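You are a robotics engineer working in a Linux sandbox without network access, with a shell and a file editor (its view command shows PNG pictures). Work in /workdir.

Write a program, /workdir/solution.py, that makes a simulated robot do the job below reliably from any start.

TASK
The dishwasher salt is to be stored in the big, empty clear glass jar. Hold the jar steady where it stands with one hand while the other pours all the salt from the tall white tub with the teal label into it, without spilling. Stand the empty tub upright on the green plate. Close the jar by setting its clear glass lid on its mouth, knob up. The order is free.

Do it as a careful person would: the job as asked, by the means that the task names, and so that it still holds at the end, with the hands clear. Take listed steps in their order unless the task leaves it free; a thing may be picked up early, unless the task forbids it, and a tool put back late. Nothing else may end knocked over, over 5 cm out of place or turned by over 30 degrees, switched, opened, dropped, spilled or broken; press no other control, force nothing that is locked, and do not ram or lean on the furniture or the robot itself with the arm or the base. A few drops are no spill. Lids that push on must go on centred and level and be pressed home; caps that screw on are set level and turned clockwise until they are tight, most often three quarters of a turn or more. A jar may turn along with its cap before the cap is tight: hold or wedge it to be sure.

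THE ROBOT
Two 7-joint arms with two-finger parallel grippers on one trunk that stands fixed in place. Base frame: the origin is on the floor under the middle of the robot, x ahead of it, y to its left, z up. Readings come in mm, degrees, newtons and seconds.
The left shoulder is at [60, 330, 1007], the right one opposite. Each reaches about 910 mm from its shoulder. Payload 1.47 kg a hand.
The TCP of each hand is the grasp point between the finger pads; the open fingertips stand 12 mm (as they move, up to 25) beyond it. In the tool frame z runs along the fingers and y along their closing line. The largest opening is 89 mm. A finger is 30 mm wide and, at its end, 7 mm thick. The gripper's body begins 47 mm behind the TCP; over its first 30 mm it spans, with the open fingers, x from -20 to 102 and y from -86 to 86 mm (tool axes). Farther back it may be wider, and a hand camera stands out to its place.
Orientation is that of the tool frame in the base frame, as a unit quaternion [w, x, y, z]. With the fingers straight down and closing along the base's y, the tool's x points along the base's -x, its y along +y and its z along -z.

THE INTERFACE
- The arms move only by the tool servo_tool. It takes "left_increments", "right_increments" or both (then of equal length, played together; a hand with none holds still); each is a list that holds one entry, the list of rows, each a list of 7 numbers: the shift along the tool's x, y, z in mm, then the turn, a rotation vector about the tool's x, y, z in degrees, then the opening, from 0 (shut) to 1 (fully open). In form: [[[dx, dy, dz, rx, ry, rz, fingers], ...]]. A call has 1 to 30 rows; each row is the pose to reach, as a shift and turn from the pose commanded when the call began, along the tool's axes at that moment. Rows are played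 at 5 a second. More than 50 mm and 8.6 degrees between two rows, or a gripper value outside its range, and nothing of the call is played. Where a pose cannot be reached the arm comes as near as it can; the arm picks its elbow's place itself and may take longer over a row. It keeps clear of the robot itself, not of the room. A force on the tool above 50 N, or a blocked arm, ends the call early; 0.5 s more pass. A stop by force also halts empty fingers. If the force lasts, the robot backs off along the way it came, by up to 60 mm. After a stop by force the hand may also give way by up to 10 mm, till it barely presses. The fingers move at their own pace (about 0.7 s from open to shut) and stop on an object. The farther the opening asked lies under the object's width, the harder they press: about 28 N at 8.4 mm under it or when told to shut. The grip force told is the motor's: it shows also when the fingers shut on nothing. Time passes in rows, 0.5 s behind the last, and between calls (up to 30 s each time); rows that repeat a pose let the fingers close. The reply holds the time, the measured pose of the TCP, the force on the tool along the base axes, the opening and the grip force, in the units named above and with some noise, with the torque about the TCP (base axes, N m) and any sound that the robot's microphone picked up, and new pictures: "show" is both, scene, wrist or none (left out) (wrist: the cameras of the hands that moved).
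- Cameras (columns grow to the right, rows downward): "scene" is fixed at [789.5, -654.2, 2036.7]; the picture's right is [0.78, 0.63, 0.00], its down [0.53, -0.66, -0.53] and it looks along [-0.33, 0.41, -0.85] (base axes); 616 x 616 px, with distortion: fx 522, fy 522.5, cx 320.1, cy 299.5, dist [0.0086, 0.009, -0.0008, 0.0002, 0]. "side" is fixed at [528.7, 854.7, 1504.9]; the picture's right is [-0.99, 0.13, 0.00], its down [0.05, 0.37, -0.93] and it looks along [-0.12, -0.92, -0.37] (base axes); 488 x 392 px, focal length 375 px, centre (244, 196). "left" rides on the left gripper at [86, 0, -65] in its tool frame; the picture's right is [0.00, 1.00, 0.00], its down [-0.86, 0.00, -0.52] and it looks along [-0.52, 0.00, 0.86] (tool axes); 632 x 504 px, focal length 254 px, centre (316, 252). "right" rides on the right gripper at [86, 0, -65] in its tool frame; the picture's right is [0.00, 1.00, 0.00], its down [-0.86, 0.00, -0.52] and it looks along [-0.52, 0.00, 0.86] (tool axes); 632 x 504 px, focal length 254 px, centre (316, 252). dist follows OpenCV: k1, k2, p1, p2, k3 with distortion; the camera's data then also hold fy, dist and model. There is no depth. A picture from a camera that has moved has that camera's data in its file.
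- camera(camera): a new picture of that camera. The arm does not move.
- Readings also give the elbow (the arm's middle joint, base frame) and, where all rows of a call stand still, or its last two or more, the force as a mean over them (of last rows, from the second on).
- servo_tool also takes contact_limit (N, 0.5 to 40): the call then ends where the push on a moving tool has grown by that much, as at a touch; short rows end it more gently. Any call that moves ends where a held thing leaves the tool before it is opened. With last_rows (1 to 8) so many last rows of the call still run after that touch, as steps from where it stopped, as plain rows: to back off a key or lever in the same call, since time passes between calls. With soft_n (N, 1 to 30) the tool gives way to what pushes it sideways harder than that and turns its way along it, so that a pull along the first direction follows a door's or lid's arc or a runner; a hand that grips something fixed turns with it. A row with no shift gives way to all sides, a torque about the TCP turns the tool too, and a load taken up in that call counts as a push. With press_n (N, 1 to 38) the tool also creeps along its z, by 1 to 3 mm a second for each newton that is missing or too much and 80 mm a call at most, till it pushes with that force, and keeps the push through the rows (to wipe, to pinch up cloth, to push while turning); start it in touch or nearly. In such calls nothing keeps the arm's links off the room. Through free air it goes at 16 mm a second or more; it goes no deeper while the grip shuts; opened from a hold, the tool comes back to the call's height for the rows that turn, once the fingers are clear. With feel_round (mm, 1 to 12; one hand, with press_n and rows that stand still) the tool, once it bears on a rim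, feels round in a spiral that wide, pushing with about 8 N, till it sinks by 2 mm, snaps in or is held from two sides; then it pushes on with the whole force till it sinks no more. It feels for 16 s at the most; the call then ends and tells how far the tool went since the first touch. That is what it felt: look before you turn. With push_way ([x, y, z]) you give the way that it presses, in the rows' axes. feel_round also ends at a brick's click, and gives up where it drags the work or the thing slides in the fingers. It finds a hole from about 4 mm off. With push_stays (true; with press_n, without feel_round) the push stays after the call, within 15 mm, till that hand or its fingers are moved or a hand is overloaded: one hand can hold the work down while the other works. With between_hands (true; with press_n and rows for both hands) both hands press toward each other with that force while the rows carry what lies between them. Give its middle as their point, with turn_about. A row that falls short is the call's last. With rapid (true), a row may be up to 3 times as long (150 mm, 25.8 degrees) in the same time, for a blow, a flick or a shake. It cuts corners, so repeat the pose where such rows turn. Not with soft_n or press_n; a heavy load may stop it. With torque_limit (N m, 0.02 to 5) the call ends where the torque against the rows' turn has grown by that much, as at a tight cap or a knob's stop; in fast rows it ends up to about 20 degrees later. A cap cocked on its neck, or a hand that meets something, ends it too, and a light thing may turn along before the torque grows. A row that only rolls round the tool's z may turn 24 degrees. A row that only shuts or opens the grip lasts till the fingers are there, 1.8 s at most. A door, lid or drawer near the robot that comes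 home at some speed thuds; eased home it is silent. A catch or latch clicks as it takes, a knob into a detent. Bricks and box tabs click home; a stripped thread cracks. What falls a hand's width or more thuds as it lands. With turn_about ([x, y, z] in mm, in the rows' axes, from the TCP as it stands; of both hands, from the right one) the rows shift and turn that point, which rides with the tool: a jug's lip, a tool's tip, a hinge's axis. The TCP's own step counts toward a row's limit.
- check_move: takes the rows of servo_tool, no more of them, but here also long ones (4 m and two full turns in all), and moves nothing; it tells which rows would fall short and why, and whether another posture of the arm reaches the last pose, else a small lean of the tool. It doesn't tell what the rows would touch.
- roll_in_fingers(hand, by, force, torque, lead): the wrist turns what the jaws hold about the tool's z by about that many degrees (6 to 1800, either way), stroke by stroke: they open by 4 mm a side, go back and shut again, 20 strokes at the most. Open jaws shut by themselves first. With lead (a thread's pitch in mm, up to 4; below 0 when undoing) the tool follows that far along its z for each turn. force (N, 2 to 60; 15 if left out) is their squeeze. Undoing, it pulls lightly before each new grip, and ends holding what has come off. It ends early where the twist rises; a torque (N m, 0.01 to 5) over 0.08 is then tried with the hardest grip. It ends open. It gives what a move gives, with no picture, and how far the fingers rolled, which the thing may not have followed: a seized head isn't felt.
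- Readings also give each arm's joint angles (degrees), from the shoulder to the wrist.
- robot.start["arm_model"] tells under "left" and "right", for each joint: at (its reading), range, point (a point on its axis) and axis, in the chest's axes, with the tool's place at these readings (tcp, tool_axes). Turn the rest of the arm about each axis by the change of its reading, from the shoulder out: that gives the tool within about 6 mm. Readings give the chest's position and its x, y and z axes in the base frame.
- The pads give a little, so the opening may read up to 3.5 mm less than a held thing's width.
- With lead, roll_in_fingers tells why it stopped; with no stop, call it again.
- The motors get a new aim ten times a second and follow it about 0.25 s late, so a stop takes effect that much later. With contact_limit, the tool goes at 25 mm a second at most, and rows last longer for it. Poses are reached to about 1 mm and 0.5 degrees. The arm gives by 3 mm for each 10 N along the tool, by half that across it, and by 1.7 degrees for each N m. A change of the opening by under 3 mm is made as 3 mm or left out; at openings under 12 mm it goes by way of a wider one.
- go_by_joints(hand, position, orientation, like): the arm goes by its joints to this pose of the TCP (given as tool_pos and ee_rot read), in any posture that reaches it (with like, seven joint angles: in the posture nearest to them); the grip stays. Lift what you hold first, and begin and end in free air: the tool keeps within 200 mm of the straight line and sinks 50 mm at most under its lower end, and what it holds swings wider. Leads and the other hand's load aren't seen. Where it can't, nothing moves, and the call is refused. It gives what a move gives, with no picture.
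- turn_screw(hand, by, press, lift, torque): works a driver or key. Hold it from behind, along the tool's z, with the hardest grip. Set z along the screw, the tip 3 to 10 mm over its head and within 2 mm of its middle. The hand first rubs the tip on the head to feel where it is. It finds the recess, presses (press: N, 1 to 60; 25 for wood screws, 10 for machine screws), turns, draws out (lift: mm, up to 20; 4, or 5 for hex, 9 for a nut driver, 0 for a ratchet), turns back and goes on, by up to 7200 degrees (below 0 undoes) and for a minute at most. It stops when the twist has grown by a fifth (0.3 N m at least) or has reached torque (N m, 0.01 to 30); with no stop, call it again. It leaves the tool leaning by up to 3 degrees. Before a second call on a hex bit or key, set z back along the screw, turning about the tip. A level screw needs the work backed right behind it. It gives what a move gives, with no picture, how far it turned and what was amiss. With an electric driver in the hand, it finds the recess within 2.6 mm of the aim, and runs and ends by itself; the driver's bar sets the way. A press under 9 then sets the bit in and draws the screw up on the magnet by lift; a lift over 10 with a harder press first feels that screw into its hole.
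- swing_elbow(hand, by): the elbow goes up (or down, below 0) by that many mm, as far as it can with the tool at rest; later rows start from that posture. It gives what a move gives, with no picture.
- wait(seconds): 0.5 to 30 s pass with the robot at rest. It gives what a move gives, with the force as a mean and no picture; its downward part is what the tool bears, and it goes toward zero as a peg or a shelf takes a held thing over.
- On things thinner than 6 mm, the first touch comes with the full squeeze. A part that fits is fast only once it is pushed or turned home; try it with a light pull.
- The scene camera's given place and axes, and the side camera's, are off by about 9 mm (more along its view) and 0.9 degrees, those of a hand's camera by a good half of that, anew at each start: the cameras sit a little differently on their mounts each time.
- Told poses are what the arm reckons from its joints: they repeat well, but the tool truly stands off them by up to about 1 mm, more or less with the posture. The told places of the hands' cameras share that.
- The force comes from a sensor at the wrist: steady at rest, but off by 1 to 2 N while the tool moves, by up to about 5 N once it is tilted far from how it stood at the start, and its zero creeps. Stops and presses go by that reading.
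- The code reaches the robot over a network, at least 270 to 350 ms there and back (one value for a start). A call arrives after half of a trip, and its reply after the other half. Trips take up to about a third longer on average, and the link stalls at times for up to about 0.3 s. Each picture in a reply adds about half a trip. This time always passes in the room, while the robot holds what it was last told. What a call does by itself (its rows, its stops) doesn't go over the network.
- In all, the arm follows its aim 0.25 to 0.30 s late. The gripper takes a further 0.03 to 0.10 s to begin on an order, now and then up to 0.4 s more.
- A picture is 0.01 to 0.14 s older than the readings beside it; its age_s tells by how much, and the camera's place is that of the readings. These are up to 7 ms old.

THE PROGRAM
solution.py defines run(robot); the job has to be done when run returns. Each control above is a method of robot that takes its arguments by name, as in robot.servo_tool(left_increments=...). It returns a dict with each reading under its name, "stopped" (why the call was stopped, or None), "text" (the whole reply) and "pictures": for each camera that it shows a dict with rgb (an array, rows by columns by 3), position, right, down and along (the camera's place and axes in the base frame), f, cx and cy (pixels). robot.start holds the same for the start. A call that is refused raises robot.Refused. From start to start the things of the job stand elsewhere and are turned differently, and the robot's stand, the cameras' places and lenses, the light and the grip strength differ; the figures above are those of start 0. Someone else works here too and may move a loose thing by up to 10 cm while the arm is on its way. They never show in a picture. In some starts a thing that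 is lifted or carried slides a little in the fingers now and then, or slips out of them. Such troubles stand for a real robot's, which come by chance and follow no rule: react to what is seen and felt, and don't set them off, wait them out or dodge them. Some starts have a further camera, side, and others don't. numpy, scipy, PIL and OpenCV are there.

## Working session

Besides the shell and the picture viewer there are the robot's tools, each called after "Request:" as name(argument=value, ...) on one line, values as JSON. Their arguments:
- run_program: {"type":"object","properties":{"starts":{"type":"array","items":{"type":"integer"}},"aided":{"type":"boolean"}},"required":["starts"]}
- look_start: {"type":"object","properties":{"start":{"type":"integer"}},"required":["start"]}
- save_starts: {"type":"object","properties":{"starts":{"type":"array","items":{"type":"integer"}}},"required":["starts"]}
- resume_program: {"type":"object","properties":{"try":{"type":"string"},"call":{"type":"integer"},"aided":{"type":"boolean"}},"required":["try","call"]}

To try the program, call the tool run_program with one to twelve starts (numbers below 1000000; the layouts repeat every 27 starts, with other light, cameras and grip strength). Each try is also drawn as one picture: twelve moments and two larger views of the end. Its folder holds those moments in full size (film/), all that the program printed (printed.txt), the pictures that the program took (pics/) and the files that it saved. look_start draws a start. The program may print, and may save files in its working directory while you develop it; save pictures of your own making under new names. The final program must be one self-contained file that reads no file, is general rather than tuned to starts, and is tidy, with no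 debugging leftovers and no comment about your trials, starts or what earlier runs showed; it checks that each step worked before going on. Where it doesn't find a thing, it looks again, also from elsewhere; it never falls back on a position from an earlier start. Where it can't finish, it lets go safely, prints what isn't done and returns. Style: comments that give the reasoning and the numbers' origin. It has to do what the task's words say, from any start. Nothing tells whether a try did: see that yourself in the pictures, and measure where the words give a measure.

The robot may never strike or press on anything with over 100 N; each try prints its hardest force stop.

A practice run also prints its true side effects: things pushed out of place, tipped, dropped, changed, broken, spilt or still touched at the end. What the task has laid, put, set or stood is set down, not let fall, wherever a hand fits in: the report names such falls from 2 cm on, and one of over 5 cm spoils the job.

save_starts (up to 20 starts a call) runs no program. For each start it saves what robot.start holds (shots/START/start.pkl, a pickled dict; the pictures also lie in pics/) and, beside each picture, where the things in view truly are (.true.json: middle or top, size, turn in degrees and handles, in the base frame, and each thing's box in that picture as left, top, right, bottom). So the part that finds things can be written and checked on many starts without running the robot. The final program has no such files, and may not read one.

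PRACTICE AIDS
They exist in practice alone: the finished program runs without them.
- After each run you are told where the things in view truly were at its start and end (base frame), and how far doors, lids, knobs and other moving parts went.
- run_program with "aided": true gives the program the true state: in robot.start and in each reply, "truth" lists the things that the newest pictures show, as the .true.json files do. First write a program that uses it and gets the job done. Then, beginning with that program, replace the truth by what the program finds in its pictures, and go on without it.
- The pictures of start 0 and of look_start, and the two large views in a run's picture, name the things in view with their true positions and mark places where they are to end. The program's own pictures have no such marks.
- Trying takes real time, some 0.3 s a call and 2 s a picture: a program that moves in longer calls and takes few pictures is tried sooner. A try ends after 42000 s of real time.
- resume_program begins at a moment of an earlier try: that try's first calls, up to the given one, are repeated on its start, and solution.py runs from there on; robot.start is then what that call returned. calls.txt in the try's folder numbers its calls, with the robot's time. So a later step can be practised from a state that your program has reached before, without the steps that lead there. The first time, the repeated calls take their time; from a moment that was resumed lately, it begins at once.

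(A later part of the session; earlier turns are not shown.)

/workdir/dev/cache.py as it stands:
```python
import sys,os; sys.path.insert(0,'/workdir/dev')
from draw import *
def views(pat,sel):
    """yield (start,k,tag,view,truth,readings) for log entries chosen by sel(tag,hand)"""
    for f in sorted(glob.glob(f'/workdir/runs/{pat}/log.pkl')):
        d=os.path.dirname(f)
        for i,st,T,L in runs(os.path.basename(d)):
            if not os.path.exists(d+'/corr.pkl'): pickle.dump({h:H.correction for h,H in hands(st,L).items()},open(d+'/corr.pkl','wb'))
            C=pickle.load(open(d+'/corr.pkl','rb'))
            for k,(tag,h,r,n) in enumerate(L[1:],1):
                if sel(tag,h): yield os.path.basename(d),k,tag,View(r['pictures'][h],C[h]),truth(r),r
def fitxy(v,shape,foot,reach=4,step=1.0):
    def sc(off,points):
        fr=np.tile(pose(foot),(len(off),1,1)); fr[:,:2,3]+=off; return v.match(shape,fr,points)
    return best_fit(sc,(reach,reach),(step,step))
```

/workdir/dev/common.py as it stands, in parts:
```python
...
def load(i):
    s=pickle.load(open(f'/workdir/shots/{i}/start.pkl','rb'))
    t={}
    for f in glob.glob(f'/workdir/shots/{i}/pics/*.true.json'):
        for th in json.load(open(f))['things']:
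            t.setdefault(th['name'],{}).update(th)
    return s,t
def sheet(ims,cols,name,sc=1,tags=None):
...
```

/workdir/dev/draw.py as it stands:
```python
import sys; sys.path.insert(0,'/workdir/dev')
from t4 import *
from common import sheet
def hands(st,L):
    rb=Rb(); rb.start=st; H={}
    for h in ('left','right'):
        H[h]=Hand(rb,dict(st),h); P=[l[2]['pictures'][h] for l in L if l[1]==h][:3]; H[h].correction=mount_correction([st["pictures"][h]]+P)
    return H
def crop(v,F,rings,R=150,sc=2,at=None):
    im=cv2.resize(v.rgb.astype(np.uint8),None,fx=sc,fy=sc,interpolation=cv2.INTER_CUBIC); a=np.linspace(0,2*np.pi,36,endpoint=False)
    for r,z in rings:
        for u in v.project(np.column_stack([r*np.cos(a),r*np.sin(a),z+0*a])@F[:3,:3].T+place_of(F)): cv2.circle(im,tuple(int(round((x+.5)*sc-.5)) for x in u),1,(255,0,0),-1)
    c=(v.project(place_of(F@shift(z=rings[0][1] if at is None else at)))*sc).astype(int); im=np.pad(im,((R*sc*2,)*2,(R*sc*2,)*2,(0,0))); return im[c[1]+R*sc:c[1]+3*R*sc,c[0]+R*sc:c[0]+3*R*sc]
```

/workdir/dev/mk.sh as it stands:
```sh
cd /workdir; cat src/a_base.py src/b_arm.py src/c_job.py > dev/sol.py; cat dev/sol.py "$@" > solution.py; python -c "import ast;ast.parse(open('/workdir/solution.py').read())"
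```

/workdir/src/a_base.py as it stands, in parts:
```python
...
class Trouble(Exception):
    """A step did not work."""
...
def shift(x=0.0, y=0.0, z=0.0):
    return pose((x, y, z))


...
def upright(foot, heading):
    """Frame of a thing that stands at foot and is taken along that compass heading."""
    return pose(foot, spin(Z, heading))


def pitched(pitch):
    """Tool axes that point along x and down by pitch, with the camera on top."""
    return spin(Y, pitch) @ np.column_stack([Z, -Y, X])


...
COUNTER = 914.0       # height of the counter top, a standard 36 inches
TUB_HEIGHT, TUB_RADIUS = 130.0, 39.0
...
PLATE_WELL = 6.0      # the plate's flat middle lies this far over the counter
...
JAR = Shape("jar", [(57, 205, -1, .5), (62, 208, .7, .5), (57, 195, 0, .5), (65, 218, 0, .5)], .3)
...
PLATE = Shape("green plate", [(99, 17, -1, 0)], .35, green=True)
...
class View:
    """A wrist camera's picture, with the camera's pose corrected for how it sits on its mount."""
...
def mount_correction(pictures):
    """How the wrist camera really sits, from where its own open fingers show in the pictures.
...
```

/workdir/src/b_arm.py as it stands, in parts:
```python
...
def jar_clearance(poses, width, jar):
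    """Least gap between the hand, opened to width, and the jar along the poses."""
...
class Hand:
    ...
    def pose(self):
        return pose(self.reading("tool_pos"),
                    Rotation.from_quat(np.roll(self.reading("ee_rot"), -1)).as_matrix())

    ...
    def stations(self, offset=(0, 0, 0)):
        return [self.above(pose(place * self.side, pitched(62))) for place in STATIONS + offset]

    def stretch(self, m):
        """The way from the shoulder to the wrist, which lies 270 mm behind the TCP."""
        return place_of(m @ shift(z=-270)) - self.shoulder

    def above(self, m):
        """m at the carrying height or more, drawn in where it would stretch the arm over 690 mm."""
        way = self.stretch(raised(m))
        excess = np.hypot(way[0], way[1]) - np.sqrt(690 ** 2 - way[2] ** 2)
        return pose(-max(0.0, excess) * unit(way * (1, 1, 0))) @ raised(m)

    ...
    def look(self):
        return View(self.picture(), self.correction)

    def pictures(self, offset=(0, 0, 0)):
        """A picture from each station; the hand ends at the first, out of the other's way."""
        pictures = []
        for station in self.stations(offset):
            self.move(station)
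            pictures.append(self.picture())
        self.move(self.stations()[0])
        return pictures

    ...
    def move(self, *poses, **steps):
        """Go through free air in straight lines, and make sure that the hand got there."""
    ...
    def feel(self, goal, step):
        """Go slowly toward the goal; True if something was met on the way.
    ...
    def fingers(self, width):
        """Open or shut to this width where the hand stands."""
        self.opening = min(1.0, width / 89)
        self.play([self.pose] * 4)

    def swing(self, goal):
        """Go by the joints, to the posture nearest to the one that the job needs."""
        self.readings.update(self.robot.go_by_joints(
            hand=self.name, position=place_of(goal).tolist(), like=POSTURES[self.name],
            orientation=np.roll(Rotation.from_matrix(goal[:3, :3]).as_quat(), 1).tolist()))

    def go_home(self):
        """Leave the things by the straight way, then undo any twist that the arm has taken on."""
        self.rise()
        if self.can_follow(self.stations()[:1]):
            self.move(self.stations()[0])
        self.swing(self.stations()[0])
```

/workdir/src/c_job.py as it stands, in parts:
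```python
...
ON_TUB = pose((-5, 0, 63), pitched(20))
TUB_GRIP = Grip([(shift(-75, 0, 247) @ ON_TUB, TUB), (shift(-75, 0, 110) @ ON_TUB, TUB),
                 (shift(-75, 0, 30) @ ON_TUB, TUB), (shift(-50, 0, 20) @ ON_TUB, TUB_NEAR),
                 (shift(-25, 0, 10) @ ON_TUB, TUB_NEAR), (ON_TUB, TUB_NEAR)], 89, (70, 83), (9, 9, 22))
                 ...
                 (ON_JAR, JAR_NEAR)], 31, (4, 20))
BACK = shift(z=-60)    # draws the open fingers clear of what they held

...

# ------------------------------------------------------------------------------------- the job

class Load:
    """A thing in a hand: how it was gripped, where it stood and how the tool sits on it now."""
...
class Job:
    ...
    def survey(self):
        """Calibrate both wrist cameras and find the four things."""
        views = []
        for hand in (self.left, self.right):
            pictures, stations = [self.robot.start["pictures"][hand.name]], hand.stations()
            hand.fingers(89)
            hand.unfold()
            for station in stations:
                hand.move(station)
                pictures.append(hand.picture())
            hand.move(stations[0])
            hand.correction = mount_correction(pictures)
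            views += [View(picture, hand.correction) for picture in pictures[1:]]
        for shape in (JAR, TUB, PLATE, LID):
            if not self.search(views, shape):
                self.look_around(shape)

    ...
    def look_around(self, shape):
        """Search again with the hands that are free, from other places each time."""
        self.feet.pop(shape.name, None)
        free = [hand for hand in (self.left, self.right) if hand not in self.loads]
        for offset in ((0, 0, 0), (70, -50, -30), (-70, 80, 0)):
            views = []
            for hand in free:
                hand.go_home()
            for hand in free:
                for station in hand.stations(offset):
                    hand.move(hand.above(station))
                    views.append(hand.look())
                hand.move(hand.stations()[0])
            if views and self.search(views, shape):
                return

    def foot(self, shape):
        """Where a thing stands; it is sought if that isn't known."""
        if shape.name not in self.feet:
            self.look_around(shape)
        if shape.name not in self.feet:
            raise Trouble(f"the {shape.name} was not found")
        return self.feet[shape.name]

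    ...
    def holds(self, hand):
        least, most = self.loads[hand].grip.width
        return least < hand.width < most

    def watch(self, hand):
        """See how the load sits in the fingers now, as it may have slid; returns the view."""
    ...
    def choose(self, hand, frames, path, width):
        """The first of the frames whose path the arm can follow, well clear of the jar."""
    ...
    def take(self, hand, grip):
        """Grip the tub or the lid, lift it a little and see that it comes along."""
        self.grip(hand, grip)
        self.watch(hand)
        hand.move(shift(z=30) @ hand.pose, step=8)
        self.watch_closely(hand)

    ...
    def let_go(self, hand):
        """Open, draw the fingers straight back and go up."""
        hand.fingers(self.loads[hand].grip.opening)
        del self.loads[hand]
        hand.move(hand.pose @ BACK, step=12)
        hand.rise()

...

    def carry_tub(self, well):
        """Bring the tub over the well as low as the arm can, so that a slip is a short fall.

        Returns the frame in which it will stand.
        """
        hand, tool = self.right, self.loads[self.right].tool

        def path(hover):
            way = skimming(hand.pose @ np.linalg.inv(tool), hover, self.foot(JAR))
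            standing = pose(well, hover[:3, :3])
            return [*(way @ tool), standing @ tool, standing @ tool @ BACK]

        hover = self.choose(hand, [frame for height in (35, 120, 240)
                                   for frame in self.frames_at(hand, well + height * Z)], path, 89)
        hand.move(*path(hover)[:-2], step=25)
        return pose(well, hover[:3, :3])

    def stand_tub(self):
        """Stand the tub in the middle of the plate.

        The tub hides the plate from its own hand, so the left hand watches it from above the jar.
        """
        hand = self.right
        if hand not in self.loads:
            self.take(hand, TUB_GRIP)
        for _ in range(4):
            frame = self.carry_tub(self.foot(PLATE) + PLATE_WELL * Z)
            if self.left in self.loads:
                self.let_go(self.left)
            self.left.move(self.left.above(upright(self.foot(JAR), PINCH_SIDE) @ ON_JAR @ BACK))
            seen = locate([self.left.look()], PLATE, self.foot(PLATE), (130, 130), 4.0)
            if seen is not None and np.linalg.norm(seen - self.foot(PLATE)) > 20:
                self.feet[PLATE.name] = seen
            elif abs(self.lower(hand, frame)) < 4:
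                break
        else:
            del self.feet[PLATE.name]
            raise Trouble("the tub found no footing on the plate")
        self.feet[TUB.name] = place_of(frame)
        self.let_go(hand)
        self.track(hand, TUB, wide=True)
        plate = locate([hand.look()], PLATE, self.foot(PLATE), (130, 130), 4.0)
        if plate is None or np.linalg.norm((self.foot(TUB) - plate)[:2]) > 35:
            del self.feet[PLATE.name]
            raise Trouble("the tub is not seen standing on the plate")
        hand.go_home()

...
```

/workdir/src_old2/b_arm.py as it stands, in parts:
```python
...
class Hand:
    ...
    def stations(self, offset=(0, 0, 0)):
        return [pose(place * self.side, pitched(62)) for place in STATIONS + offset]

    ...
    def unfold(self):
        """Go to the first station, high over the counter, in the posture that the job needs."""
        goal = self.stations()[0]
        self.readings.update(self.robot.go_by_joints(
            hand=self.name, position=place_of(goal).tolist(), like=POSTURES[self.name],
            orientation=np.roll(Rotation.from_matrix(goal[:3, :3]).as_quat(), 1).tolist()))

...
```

```bash
cd /workdir; python - <<'E'
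def rep(a,b):
    global s
    assert s.count(a)==1,(s.count(a),a); s=s.replace(a,b)
p='src/b_arm.py'; s=open(p).read()
rep('''[self.above(pose(place * self.side, pitched(62))) for place''','''[pose(place * self.side, pitched(62)) for place''')
rep('''    def pictures(self, offset=(0, 0, 0)):
        """A picture from each station; the hand ends at the first, out of the other's way."""
        pictures = []
        for station in self.stations(offset):
''','''    def pictures(self, stations):
        """A picture from each of the poses; the hand ends out of the other's way."""
        pictures = []
        for station in stations:
''')
open(p,'w').write(s)
p='src/c_job.py'; s=open(p).read()
rep('''            pictures, stations = [self.robot.start["pictures"][hand.name]], hand.stations()
            hand.fingers(89)
            hand.unfold()
            for station in stations:
                hand.move(station)
                pictures.append(hand.picture())
            hand.move(stations[0])
            hand.correction = mount_correction(pictures)
            views += [View(picture, hand.correction) for picture in pictures[1:]]
''','''            hand.fingers(89)
            hand.swing(hand.stations()[0])
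            pictures = hand.pictures(hand.stations())
            hand.correction = mount_correction([self.robot.start["pictures"][hand.name], *pictures])
            views += [View(picture, hand.correction) for picture in pictures]
''')
rep('''            views = []
            for hand in free:
                hand.go_home()
            for hand in free:
                for station in hand.stations(offset):
                    hand.move(hand.above(station))
                    views.append(hand.look())
                hand.move(hand.stations()[0])
''','''            for hand in free:
                hand.go_home()
            views = [View(picture, hand.correction) for hand in free
                     for picture in hand.pictures(map(hand.above, hand.stations(offset)))]
''')
rep('''# ------------------------------------------------------------------------------------- the job
''','''def looks_into(view, tub):
    return True


# ------------------------------------------------------------------------------------- the job
''')
rep('''    def carry_tub(self, well):''','''    def take_fallen(self):
        """Take up the tub if it lies on its side, and turn it upright; False if it isn't seen so.

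        From above both ends look alike. If the camera then faces the foot, the tub is laid
        crosswise on the plate, where it can't roll off, and taken again from its other end.
        """
        hand, mouth = self.right, -X

        def path(frame):
            return [TURNING @ pose(axes=(frame @ ON_TUB)[:3, :3]), frame @ shift(x=-90) @ ON_TUB, frame @ ON_TUB]

        def ways(middle, axis):
            # Leaning the wrist toward the robot by 17 degrees reaches farther and spares the counter.
            frames = [lying(middle, axis, lean * X - Z) for lean in (0.3, 0, -0.3)]
            hand.swing(path(frames[0])[0])
            frame = self.choose(hand, frames, path, 89)
            hand.move(*path(frame)[:2], step=25)
            return frame, hand.feel(path(frame)[2], 4)

        for _ in range(2):
            found = locate_lying([View(picture, hand.correction) for picture in hand.pictures(hand.stations())])
            if found is None:
                return False
            axis = found[1] * np.sign(found[1] @ mouth)
            frame, blocked = ways(found[0], axis)
            if blocked:
                raise Trouble("something is in the way to the fallen tub")
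            self.loads[hand] = load = Load(TUB_GRIP, frame, hand.pose)
            hand.fingers(0)
            if not self.holds(hand):
                raise Trouble("the fallen tub is not between the fingers")
            hand.move(*reversed(path(frame)[:2]), step=15)
            load.origin = upright(np.append(found[0][:2], COUNTER), 0)
            hand.swing(TURNING @ pose(axes=ON_TUB[:3, :3]))
            if looks_into(hand.look(), hand.pose @ np.linalg.inv(load.tool)):
                self.watch(hand)
                return True
            mouth = -Y * np.sign(axis @ Y)
            ways(self.foot(PLATE) + (PLATE_WELL + TUB_RADIUS - 4) * Z, -mouth)
            self.let_go(hand)
            hand.go_home()
        raise Trouble("the fallen tub's mouth was not found")

    def carry_tub(self, well):''')
rep('''        if hand not in self.loads:
            self.take(hand, TUB_GRIP)''','''        if hand not in self.loads and not self.take_fallen():
            self.take(hand, TUB_GRIP)''')
rep('''BACK = shift(z=-60) ''','''TURNING = shift(560, -400, 1170)   # where a fallen tub is swung about: 200 mm clear of everything
BACK = shift(z=-60) ''')
open(p,'w').write(s)
E
cat > dev/x8.py <<'E'

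# ---- development only: lay the empty tub down, then let the job recover it
_carry=Job.carry_tub; _state={'n':0,'axis':None}
def _lay(self,well):
    hand=self.right
    if _state['n']>=LAYS: return _carry(self,well)
    _state['n']+=1; rng=np.random.default_rng(int(abs(hand.pose[0,3]*1000+self.foot(JAR)[1]*77)))
    hand.move(TURNING@pose(axes=ON_TUB[:3,:3]))
    if self.left in self.loads: self.let_go(self.left)
    self.left.go_home(); tool=self.loads[hand].tool
    while True:
        a=rng.uniform(0,2*np.pi); axis=np.array([np.cos(a),np.sin(a),0]); c=np.array([rng.uniform(470,690),rng.uniform(-620,0),955.])
        if np.linalg.norm((c-self.foot(JAR))[:2])<215 or np.linalg.norm((c-self.foot(PLATE))[:2])<170: continue
        f=lying(c,axis,0.2*X-Z)
        if np.linalg.norm(hand.stretch(shift(z=70)@f@tool))<700 and jar_clearance([hand.pose,f@tool],89,self.foot(JAR))>10: break
    print('LAY',c.round(),round(np.degrees(a))); _state['axis']=axis
    hand.swing(TURNING@pose(axes=(f@tool)[:3,:3])); hand.move(shift(z=60)@f@tool); hand.feel(shift(z=-6)@f@tool,4); self.let_go(hand)
    raise Trouble('laid down')
Job.carry_tub=_lay
_lying=locate_lying
def locate_lying(views):
    r=_lying(views); print('FOUND',r and (r[0].round(),round(np.degrees(np.arctan2(r[1][1],r[1][0]))))); _state['found']=r; return r
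_lie=lying
def lying(m,a,f):
    if np.ndim(a)==1: _state['last']=a
    return _lie(m,a,f)
def looks_into(view,tub):
    ok=_state['last']@_state['axis']>0; print('INTO',ok)
    if not ok: _state['axis']=-Y*np.sign(_state['last']@Y)
    return ok
LAYS=2
E
sh dev/mk.sh dev/x8.py dev/hook.py; sed -i 's/\[:600\]/[:900]/' dev/hook.py; sh dev/mk.sh dev/x8.py dev/hook.py; sed -i 's/hand.unfold()/hand.swing(st[0])/' dev/dry.py
```

```text
(no output)
```

Request:
run_program(starts=[54,55,56,57,58,59], aided=true)

```text
start 54: the program ran to its end; ended at 523 s after 251 calls; force stops 0; side effects: salt tub tipped; picture: runs/020_start54/film.png
truly, at the start (base frame, mm): glass jar middle [489.0, 4.0, 1024.0], turned -68.0 degrees; softener salt tub middle [558.0, -220.0, 979.0], turned -70.0 degrees; side plate middle [540.0, -476.0, 924.0], turned -166.0 degrees; glass jar lid middle [480.0, 269.0, 948.0], turned 3.0 degrees
truly, at the end (base frame, mm): glass jar middle [490.0, 4.0, 1024.0], turned -67.0 degrees; softener salt tub middle [544.0, -472.0, 958.0], turned 1.0 degrees; side plate middle [540.0, -476.0, 924.0], turned -166.0 degrees; glass jar lid middle [489.0, 3.0, 1156.0], turned -15.0 degrees; mug middle [755.0, -430.0, 961.0], turned -120.0 degrees; dish cloth middle [652.0, 481.0, 927.0], its own corners [[572.0, 519.0, 915.0], [585.0, 459.0, 916.0], [719.0, 380.0, 915.0], [728.0, 589.0, 915.0]], 53% lying open
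LAY [ 666. -315.  955.] 274
stand_tub: laid down
FOUND (array([ 667., -317.,  952.]), 94)
INTO False
FOUND (array([ 546., -479.,  965.]), -94)
INTO True
LAY [ 590. -286.  955.] 74
stand_tub: laid down
FOUND (array([ 599., -253.,  949.]), 73)
INTO False
FOUND (array([ 543., -478.,  950.]), 91)
stand_tub: something is in the way to the fallen tub
FOUND (array([ 544., -473.,  954.]), -89)
stand_tub: something is in the way to the fallen tub
FOUND (array([ 544., -474.,  952.]), -89)
stand_tub: something is in the way to the fallen tub
FOUND (array([ 544., -474.,  953.]), -89)
stand_tub: something is in the way to the fallen tub
lid height -0.7
Not done: standing the tub on the plate

start 55: the program ran to its end; ended at 462 s after 235 calls; force stops 0; side effects: none; picture: runs/020_start55/film.png
truly, at the start (base frame, mm): glass jar middle [517.0, 73.0, 1024.0], turned 90.0 degrees; softener salt tub middle [564.0, -127.0, 979.0], turned 178.0 degrees; side plate middle [514.0, -368.0, 924.0], turned -9.0 degrees; glass jar lid middle [600.0, 328.0, 948.0], turned 160.0 degrees
truly, at the end (base frame, mm): glass jar middle [518.0, 73.0, 1024.0], turned 90.0 degrees; softener salt tub middle [512.0, -370.0, 985.0], turned 147.0 degrees; side plate middle [514.0, -368.0, 924.0], turned -9.0 degrees; glass jar lid middle [517.0, 74.0, 1156.0], turned 146.0 degrees; mug middle [755.0, -380.0, 961.0], turned -120.0 degrees
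truly, parts that move: utensil drawer slides from 0 (shut) to 420 (open) mm: 0 at the start, 0 to 0 on the way, 0 at the end
LAY [ 576. -157.  955.] 194
stand_tub: it found no way there; nothing moved
FOUND None
LAY [ 580. -593.  955.] 268
stand_tub: laid down
FOUND (array([ 577., -592.,  949.]), 86)
stand_tub: something is in the way to the fallen tub
FOUND (array([ 579., -592.,  949.]), 86)
INTO True
lid height -15.3
lid height -14.9
close_jar: the lid did not sink into the jar's mouth
lid height -1.0
Done.

start 56: the program ran to its end; ended at 456 s after 216 calls; force stops 0; side effects: salt tub tipped; picture: runs/020_start56/film.png
truly, at the start (base frame, mm): glass jar middle [547.0, 27.0, 1024.0], turned 87.0 degrees; softener salt tub middle [604.0, -138.0, 979.0], turned -115.0 degrees; side plate middle [528.0, -566.0, 924.0], turned -44.0 degrees; glass jar lid middle [511.0, 240.0, 948.0], turned -52.0 degrees
truly, at the end (base frame, mm): glass jar middle [548.0, 25.0, 1024.0], turned 88.0 degrees; softener salt tub middle [533.0, -564.0, 958.0], turned 178.0 degrees; side plate middle [528.0, -566.0, 924.0], turned -44.0 degrees; glass jar lid middle [548.0, 25.0, 1156.0], turned -71.0 degrees; dish cloth middle [652.0, 481.0, 927.0], its own corners [[572.0, 519.0, 915.0], [585.0, 459.0, 916.0], [719.0, 380.0, 915.0], [728.0, 589.0, 915.0]], 53% lying open; mug middle [755.0, -430.0, 961.0], turned -120.0 degrees
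LAY [ 580. -343.  955.] 301
stand_tub: laid down
FOUND (array([ 582., -340.,  954.]), -58)
INTO False
FOUND (array([ 529., -564.,  950.]), 89)
stand_tub: something is in the way to the fallen tub
FOUND (array([ 529., -564.,  950.]), 88)
stand_tub: something is in the way to the fallen tub
FOUND (array([ 530., -564.,  949.]), 89)
stand_tub: something is in the way to the fallen tub
FOUND (array([ 530., -564.,  949.]), 89)
stand_tub: something is in the way to the fallen tub
FOUND (array([ 530., -564.,  949.]), 89)
stand_tub: something is in the way to the fallen tub
lid height -1.3
Not done: standing the tub on the plate

start 57: the program ran to its end; ended at 841 s after 420 calls; force stops 0; side effects: salt tub tipped; picture: runs/020_start57/film.png
truly, at the start (base frame, mm): glass jar middle [553.0, 85.0, 1024.0], turned 73.0 degrees; softener salt tub middle [572.0, -94.0, 979.0], turned -167.0 degrees; side plate middle [499.0, -384.0, 924.0], turned -86.0 degrees; glass jar lid middle [526.0, 323.0, 948.0], turned -89.0 degrees
truly, at the end (base frame, mm): glass jar middle [554.0, 84.0, 1024.0], turned 74.0 degrees; softener salt tub middle [505.0, -384.0, 958.0], turned -176.0 degrees; side plate middle [499.0, -384.0, 924.0], turned -86.0 degrees; glass jar lid middle [556.0, 83.0, 1156.0], turned -114.0 degrees; mug middle [755.0, -380.0, 961.0], turned -120.0 degrees
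LAY [ 554. -570.  955.] 69
stand_tub: laid down
FOUND (array([ 562., -570.,  952.]), 69)
INTO False
FOUND (array([ 503., -386.,  952.]), -90)
stand_tub: something is in the way to the fallen tub
FOUND (array([ 503., -386.,  952.]), 90)
stand_tub: something is in the way to the fallen tub
FOUND (array([ 503., -386.,  950.]), -90)
stand_tub: something is in the way to the fallen tub
FOUND (array([ 506., -386.,  951.]), 90)
stand_tub: something is in the way to the fallen tub
FOUND (array([ 506., -388.,  950.]), 90)
stand_tub: something is in the way to the fallen tub
lid height -15.1
lid height -15.3
close_jar: the lid did not sink into the jar's mouth
lid height -14.5
lid height -15.5
close_jar: the lid did not sink into the jar's mouth
lid height -15.6
lid height -14.6
close_jar: the lid did not sink into the jar's mouth
lid height -15.0
lid height -15.8
close_jar: the lid did not sink i

start 58: the program ran to its end; ended at 388 s after 189 calls; force stops 0; side effects: salt tub tipped; picture: runs/020_start58/film.png
truly, at the start (base frame, mm): glass jar middle [573.0, 124.0, 1024.0], turned -122.0 degrees; softener salt tub middle [495.0, -69.0, 979.0], turned 0.0 degrees; side plate middle [583.0, -317.0, 924.0], turned -98.0 degrees; glass jar lid middle [554.0, 368.0, 948.0], turned 152.0 degrees
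truly, at the end (base frame, mm): glass jar middle [574.0, 124.0, 1024.0], turned -121.0 degrees; softener salt tub middle [637.0, -122.0, 952.0], turned -7.0 degrees; side plate middle [583.0, -317.0, 924.0], turned -98.0 degrees; glass jar lid middle [573.0, 125.0, 1156.0], turned 118.0 degrees; mug middle [805.0, -330.0, 961.0], turned -120.0 degrees
truly, parts that move: utensil drawer slides from 0 (shut) to 420 (open) mm: 0 at the start, 0 to 0 on the way, 0 at the end
LAY [ 628. -117.  955.] 269
stand_tub: laid down
FOUND (array([ 637., -120.,  950.]), -92)
stand_tub: something is in the way to the fallen tub
FOUND (array([ 634., -121.,  949.]), -90)
stand_tub: something is in the way to the fallen tub
FOUND (array([ 635., -122.,  949.]), -91)
stand_tub: something is in the way to the fallen tub
FOUND (array([ 637., -122.,  949.]), -91)
stand_tub: something is in the way to the fallen tub
FOUND (array([ 637., -123.,  949.]), -91)
stand_tub: something is in the way to the fallen tub
lid height -1.5
Not done: standing the tub on the plate

start 59: the program ran to its end; ended at 419 s after 212 calls; force stops 0; side effects: salt tub tipped; picture: runs/020_start59/film.png
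truly, at the start (base frame, mm): glass jar middle [625.0, 61.0, 1024.0], turned 35.0 degrees; softener salt tub middle [722.0, -126.0, 979.0], turned -98.0 degrees; side plate middle [628.0, -329.0, 924.0], turned -135.0 degrees; glass jar lid middle [710.0, 345.0, 948.0], turned 19.0 degrees
truly, at the end (base frame, mm): glass jar middle [626.0, 60.0, 1024.0], turned 37.0 degrees; softener salt tub middle [599.0, -524.0, 953.0], turned 4.0 degrees; side plate middle [628.0, -329.0, 924.0], turned -135.0 degrees; glass jar lid middle [626.0, 60.0, 1156.0], turned -14.0 degrees
truly, parts that move: utensil drawer slides from 0 (shut) to 420 (open) mm: 0 at the start, 0 to 0 on the way, 0 at the end; towel drawer slides from 0 (shut) to 420 (open) mm: 0 at the start, 0 to 0 on the way, 0 at the end
LAY [ 599. -526.  955.] 95
stand_tub: laid down
FOUND (array([ 597., -524.,  949.]), 95)
stand_tub: something is in the way to the fallen tub
FOUND (array([ 598., -524.,  949.]), 95)
stand_tub: something is in the way to the fallen tub
FOUND (array([ 599., -524.,  949.]), -84)
stand_tub: something is in the way to the fallen tub
FOUND (array([ 601., -522.,  949.]), 95)
stand_tub: something is in the way to the fallen tub
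FOUND (array([ 600., -522.,  949.]), -85)
stand_tub: something is in the way to the fallen tub
close_jar: the left hand did not get where it should: stopped in row 7 (left hand): the held thing left the tool; the commanded pose is now the measured one
lid height -1.6
Not done: standing the tub on the plate
```

```bash
cd /workdir; grep -n -B22 -A3 "lid height -15.3" runs/020_start55/out.txt | cut -c1-230; echo; grep -m1 -B14 -A12 "lid height" runs/020_start57/out.txt | cut -c1-230
```

```text
242-     locate lid [600.5 329.1 914. ]
243-170 servo_tool left 340.4 [596.0, 328.4, 979.9] F [-0.4, 0.2, 0.8] w 66.8 0.0 q [56, -10, -57, 136, -24, 16, 18] play<feel<approach<grip<take<close_jar 
244-171 camera left 49 picture<look<track<approach<grip<take
245-     fit [ 0.  -0.2] 0.72
246-     locate lid [600.5 328.9 914. ]
247-172 servo_tool left 343.0 [597.3, 327.8, 983.4] F [-1.0, -0.7, 4.2] w 36.8 27.8 q [56, -10, -57, 136, -24, 16, 18] play<fingers<grip<take<close_jar<attempt 
248-173 camera left 50 picture<look<watch<take<close_jar<attempt
249-     fit [ 3.3 -1.3 24.4  0. ] 0.68
250-174 servo_tool left 346.4 [596.1, 328.8, 1010.9] F [-0.2, 0.0, -1.8] w 36.8 27.8 q [55, -14, -55, 133, -27, 22, 20] play<move<take<close_jar<attempt 
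251-175 camera left 51 picture<look<watch<watch_closely<take<close_jar
252-     fit [ 0.2  0.1 23.9 -0.2] 0.68
253-176 servo_tool left 351.0 [596.1, 327.8, 1223.5] F [-0.5, 0.0, -1.9] w 36.8 28.1 q [57, -19, -46, 102, -21, 58, 14] play<move<rise<close_jar<attempt 
254-177 camera left 52 picture<look<watch<watch_closely<close_jar<attempt
255-     fit [ 0.   0.  23.9 -0.2] 0.55
256-178 servo_tool left 356.2 [512.7, 76.1, 1253.6] F [-0.3, -0.5, -1.5] w 36.8 27.8 q [72, -17, -34, 98, -14, 62, 9] play<move<close_jar<attempt 
257-179 camera left 53 picture<look<watch<close_jar<attempt
258-     fit [  4.2   0.  -33.4  -0.1] 0.48
259-180 servo_tool left 359.2 [508.2, 78.0, 1285.3] F [-0.3, -0.3, -1.7] w 36.8 27.6 q [72, -15, -34, 91, -13, 68, 8] play<move<lower<close_jar<attempt 
260-181 camera left 54 picture<look<watch<lower<close_jar<attempt
261-     fit [ 4.3  0.9 -2.3  1.1] 0.54
262-182 servo_tool left 362.1 [502.5, 81.3, 1308.8] F [-0.3, 0.0, -1.6] w 36.8 27.2 q [72, -16, -33, 88, -12, 69, 7] play<move<lower<close_jar<attempt 
263-183 servo_tool left 367.8 [502.8, 80.9, 1261.4] F [-0.7, 0.3, -1.7] w 36.8 27.3 q [69, -20, -31, 100, -15, 62, 10] play<feel<lower<close_jar<attempt 
264:lid height -15.3
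265-184 servo_tool left 369.5 [501.4, 80.6, 1310.9] F [-0.7, -0.1, -2.1] w 36.8 27.4 q [72, -15, -33, 87, -13, 70, 8] play<move<lower<close_jar<attempt 
266-185 camera left 55 picture<look<watch<lower<close_jar<attempt
267-     fit [1.7 1.2 2.4 0.2] 0.58

199 servo_tool left 412.9 [524.5, 324.5, 1011.1] F [0.0, 0.5, -2.6] w 37.6 28.0 q [47, -32, -45, 144, -46, 30, 33] play<move<take<close_jar<attempt 
200 camera left 47 picture<look<watch<watch_closely<take<close_jar
     fit [ 0.1  0.  24.  -0.2] 0.7
201 servo_tool left 417.6 [524.5, 324.8, 1223.2] F [-0.2, 0.0, -2.9] w 37.6 27.8 q [54, -34, -35, 112, -32, 64, 23] play<move<rise<close_jar<attempt 
202 camera left 48 picture<look<watch<watch_closely<close_jar<attempt
     fit [-0.2  0.1 24.8  0.6] 0.53
203 servo_tool left 422.4 [554.3, 84.1, 1252.9] F [0.0, 0.2, -2.4] w 37.6 28.1 q [75, -12, -43, 94, -10, 59, 3] play<move<close_jar<attempt 
204 camera left 49 picture<look<watch<close_jar<attempt
     fit [  2.2   1.3 -38.5  -0.4] 0.5
205 servo_tool left 425.5 [553.5, 85.2, 1289.5] F [0.1, 0.3, -2.3] w 37.6 27.4 q [75, -8, -44, 84, -6, 66, 0] play<move<lower<close_jar<attempt 
206 camera left 50 picture<look<watch<lower<close_jar<attempt
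     fit [ 2.9 -0.9 -3.8  2.2] 0.44
207 servo_tool left 428.4 [545.4, 89.1, 1313.9] F [0.1, 0.2, -2.2] w 37.6 28.1 q [75, -9, -43, 82, -7, 68, 1] play<move<lower<close_jar<attempt 
208 servo_tool left 434.1 [546.7, 88.7, 1266.6] F [0.3, -0.1, -1.8] w 37.6 27.6 q [73, -14, -40, 94, -11, 59, 4] play<feel<lower<close_jar<attempt 
lid height -15.1
209 servo_tool left 435.7 [545.7, 89.8, 1316.8] F [0.2, 0.2, -2.3] w 37.6 27.6 q [73, -9, -41, 82, -7, 67, 0] play<move<lower<close_jar<attempt 
210 camera left 51 picture<look<watch<lower<close_jar<attempt
     fit [-0.1 -0.6  0.5 -0.6] 0.5
211 servo_tool left 438.7 [548.0, 88.7, 1337.6] F [0.3, 0.3, -1.9] w 37.6 27.8 q [72, -4, -44, 74, -2, 72, -2] play<move<lower<close_jar<attempt 
212 servo_tool left 444.3 [548.1, 89.1, 1290.1] F [-0.3, -0.2, -1.9] w 37.6 27.2 q [75, -11, -43, 87, -8, 65, 2] play<feel<lower<close_jar<attempt 
lid height -15.3
close_jar: the lid did not sink into the jar's mouth
213 check_move can_follow<go_home<recover<attempt every row is in reach
214 go_by_joints right 445.7 [525.5, -290.0, 1294.9] F [-0.3, 0.3, 0.5] w 88.8 0.1 q [-84, 36, 131, 84, -47, 95, 33] swing<go_home<recover<attempt 
215 servo_tool left 449.4 [517.9, 324.4, 1223.3] F [-0.1, -0.2, -2.4] w 37.6 27.9 q [53, -37, -34, 115, -35, 63, 25] play<move<put_back<recover<attempt 
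216 servo_tool left 451.0 [518.8, 324.8, 1175.0] F [-0.2, 0.0, -2.3] w 37.6 27.8 q [51, -39, -35, 124, -37, 55, 26] play<move<put_back<recover<attempt 
217 servo_tool left 457.9 [519.1, 324.6, 1117.0] F [-0.2, 0.1, -2.5] w 37.6 28.0 q [49, -40, -38, 134, -41, 47, 29] play<feel<put_back<recover<attempt 
```

```bash
cd /workdir; grep -m1 -B8 -A2 "in the way" runs/020_start59/out.txt | cut -c1-230; grep -m1 -B8 -A2 "in the way" runs/020_start56/out.txt | cut -c1-230; grep -B14 -m1 "INTO" runs/020_start56/out.txt | cut -c1-200; grep -B3 -A3 "no way there" runs/020_start55/out.txt | cut -c1-200
```

```text
80 servo_tool right 151.8 [525.7, -289.2, 1295.2] F [-0.2, 0.3, 0.1] w 88.9 0.1 q [-83, 36, 131, 84, -47, 95, 33] play<move<pictures<take_fallen<stand_tub<attempt 
     fit [  -2.6 -248.5   -7.8   94.6] 0.73
FOUND (array([ 597., -524.,  949.]), 95)
81 go_by_joints right 161.4 [560.4, -400.5, 1169.7] F [0.2, 0.7, -0.7] w 88.9 0.1 q [-76, 48, 120, 95, -69, 105, -60] swing<ways<take_fallen<stand_tub<attempt 
82 check_move can_follow<choose<ways<take_fallen<stand_tub<attempt every row is in reach
83 servo_tool right 164.5 [569.2, -527.3, 1040.1] F [0.3, 0.3, -0.3] w 88.9 0.1 q [-90, 63, 112, 111, -82, 92, -66] play<move<ways<take_fallen<stand_tub<attempt 
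84 servo_tool right 170.1 [594.8, -525.3, 958.4] F [0.2, 0.4, -0.2] w 88.9 0.1 q [-87, 68, 102, 114, -90, 86, -61] play<feel<ways<take_fallen<stand_tub<attempt stopped in row 23 (right hand): the force on the tool changed by as mu
85 servo_tool right 171.5 [595.1, -525.2, 958.3] F [-0.1, 0.5, 0.6] w 88.9 0.0 q [-87, 67, 102, 114, -90, 86, -61] play<feel<ways<take_fallen<stand_tub<attempt stopped in row 2 (right hand): the force on the tool changed by as muc
stand_tub: something is in the way to the fallen tub
86 servo_tool right 175.3 [596.1, -524.6, 1223.8] F [0.2, 0.3, -0.5] w 88.9 0.1 q [-71, 47, 112, 72, -75, 107, -81] play<move<rise<go_home<recover<attempt 
87 check_move can_follow<go_home<recover<attempt every row is in reach
105 servo_tool right 219.4 [525.4, -290.0, 1294.5] F [-0.5, 0.3, 0.2] w 88.8 0.1 q [-84, 36, 131, 84, -47, 95, 33] play<move<pictures<take_fallen<stand_tub<attempt 
     fit [ -71.  -288.9   -6.8   88.9] 0.58
FOUND (array([ 529., -564.,  950.]), 89)
106 go_by_joints right 227.9 [560.1, -400.3, 1169.8] F [-1.1, 0.3, -0.1] w 88.8 0.0 q [-100, 31, 106, 92, -12, 78, 92] swing<ways<take_fallen<stand_tub<attempt 
107 check_move can_follow<choose<ways<take_fallen<stand_tub<attempt every row is in reach
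108 servo_tool right 231.3 [501.7, -560.6, 1040.4] F [-0.6, 0.2, 0.1] w 88.8 0.0 q [-115, 44, 99, 106, -21, 72, 76] play<move<ways<take_fallen<stand_tub<attempt 
109 servo_tool right 236.8 [525.8, -561.9, 961.9] F [-0.6, 0.0, 0.8] w 88.8 0.1 q [-108, 46, 89, 111, -25, 61, 76] play<feel<ways<take_fallen<stand_tub<attempt stopped in row 23 (right hand): the force on the tool changed by as mu
110 servo_tool right 238.1 [526.4, -561.8, 962.0] F [-0.7, 0.0, 0.7] w 88.8 0.0 q [-108, 46, 89, 111, -25, 61, 76] play<feel<ways<take_fallen<stand_tub<attempt stopped in row 2 (right hand): the force on the tool changed by as muc
stand_tub: something is in the way to the fallen tub
111 servo_tool right 242.0 [523.7, -563.0, 1223.5] F [-0.3, 0.2, 0.0] w 88.8 0.0 q [-90, 36, 90, 63, -15, 100, 79] play<move<rise<go_home<recover<attempt 
112 check_move can_follow<go_home<recover<attempt every row is in reach
77 camera right 24 picture<pictures<take_fallen<stand_tub<attempt
78 servo_tool right 153.0 [526.4, -111.1, 1285.6] F [-0.5, 0.5, 0.0] w 88.8 0.0 q [-66, 11, 110, 76, -29, 86, 39] play<move<pictures<take_fallen<stand_tub<attempt 
79 camera right 25 picture<pictures<take_fallen<stand_tub<attempt
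80 servo_tool right 155.6 [524.6, -290.3, 1294.1] F [-0.6, 0.4, 0.2] w 88.8 0.1 q [-85, 35, 131, 84, -46, 94, 33] play<move<pictures<take_fallen<stand_tub<attempt 
     fit [-17.9 -65.   -2.5 -58.1] 0.64
FOUND (array([ 582., -340.,  954.]), -58)
81 go_by_joints right 165.6 [560.4, -399.6, 1169.7] F [-0.3, 0.5, 0.0] w 88.8 0.1 q [-80, 56, 126, 99, -69, 101, -86] swing<ways<take_fallen<stand_tub<attempt 
82 check_move can_follow<choose<ways<take_fallen<stand_tub<attempt every row is in reach
83 servo_tool right 168.5 [562.5, -353.8, 1046.2] F [-0.1, 0.3, 0.2] w 88.8 0.1 q [-80, 63, 118, 118, -76, 90, -74] play<move<ways<take_fallen<stand_tub<attempt 
84 servo_tool right 174.1 [582.3, -343.5, 959.8] F [-0.3, 0.3, 0.2] w 88.8 0.1 q [-78, 66, 106, 123, -84, 82, -69] play<feel<ways<take_fallen<stand_tub<attempt 
85 servo_tool right 176.1 [582.1, -343.7, 960.6] F [0.4, 0.1, 2.8] w 75.1 22.0 q [-78, 66, 106, 123, -84, 83, -69] play<fingers<take_fallen<stand_tub<attempt 
86 servo_tool right 180.2 [560.7, -399.3, 1169.9] F [-0.4, 0.4, -0.3] w 75.1 22.9 q [-80, 56, 125, 99, -69, 101, -86] play<move<take_fallen<stand_tub<attempt 
87 go_by_joints right 184.2 [560.0, -399.9, 1170.0] F [-0.8, 0.2, -0.2] w 74.8 22.2 q [-130, 48, 125, 136, -95, 17, 60] swing<take_fallen<stand_tub<attempt 
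88 camera right 26 picture<look<take_fallen<stand_tub<attempt
INTO False
59 servo_tool left 118.3 [524.7, 290.3, 1295.2] F [-0.1, 0.2, -0.2] w 30.8 0.1 q [61, -20, -38, 86, -22, 83, 19] play<move<go_home<_lay<stand_tub<attempt 
60 go_by_joints left 119.4 [524.7, 290.2, 1294.9] F [-0.3, 0.1, -0.2] w 30.8 0.0 q [61, -20, -38, 87, -22, 83, 19] swing<go_home<_lay<stand_tub<attempt 
LAY [ 576. -157.  955.] 194
stand_tub: it found no way there; nothing moved
61 servo_tool right 121.4 [560.1, -399.0, 1224.1] F [0.2, 0.8, -1.0] w 75.7 26.0 q [-119, 59, 129, 132, -87, 34, 49] play<move<rise<put_back<recover<attempt 
62 servo_tool right 125.3 [557.1, -127.9, 1223.5] F [0.1, 0.7, -0.8] w 75.7 26.5 q [-104, 32, 141, 125, -86, 38, 76] play<move<put_back<recover<attempt 
63 servo_tool right 128.2 [555.8, -128.1, 1058.9] F [0.0, 0.7, -0.6] w 75.7 25.8 q [-103, 23, 131, 138, -117, 32, 113] play<move<put_back<recover<attempt 
```

```bash
cd /workdir/dev; python - <<'E'
from cache import *
ims=[v.rgb.astype(np.uint8) for s,k,tag,v,T,r in views('020_*',lambda t,h:t.startswith('picture<look<take_fallen'))]
sheet(ims,3,'/workdir/v/a.png')
E
```

```text
(no output)
```

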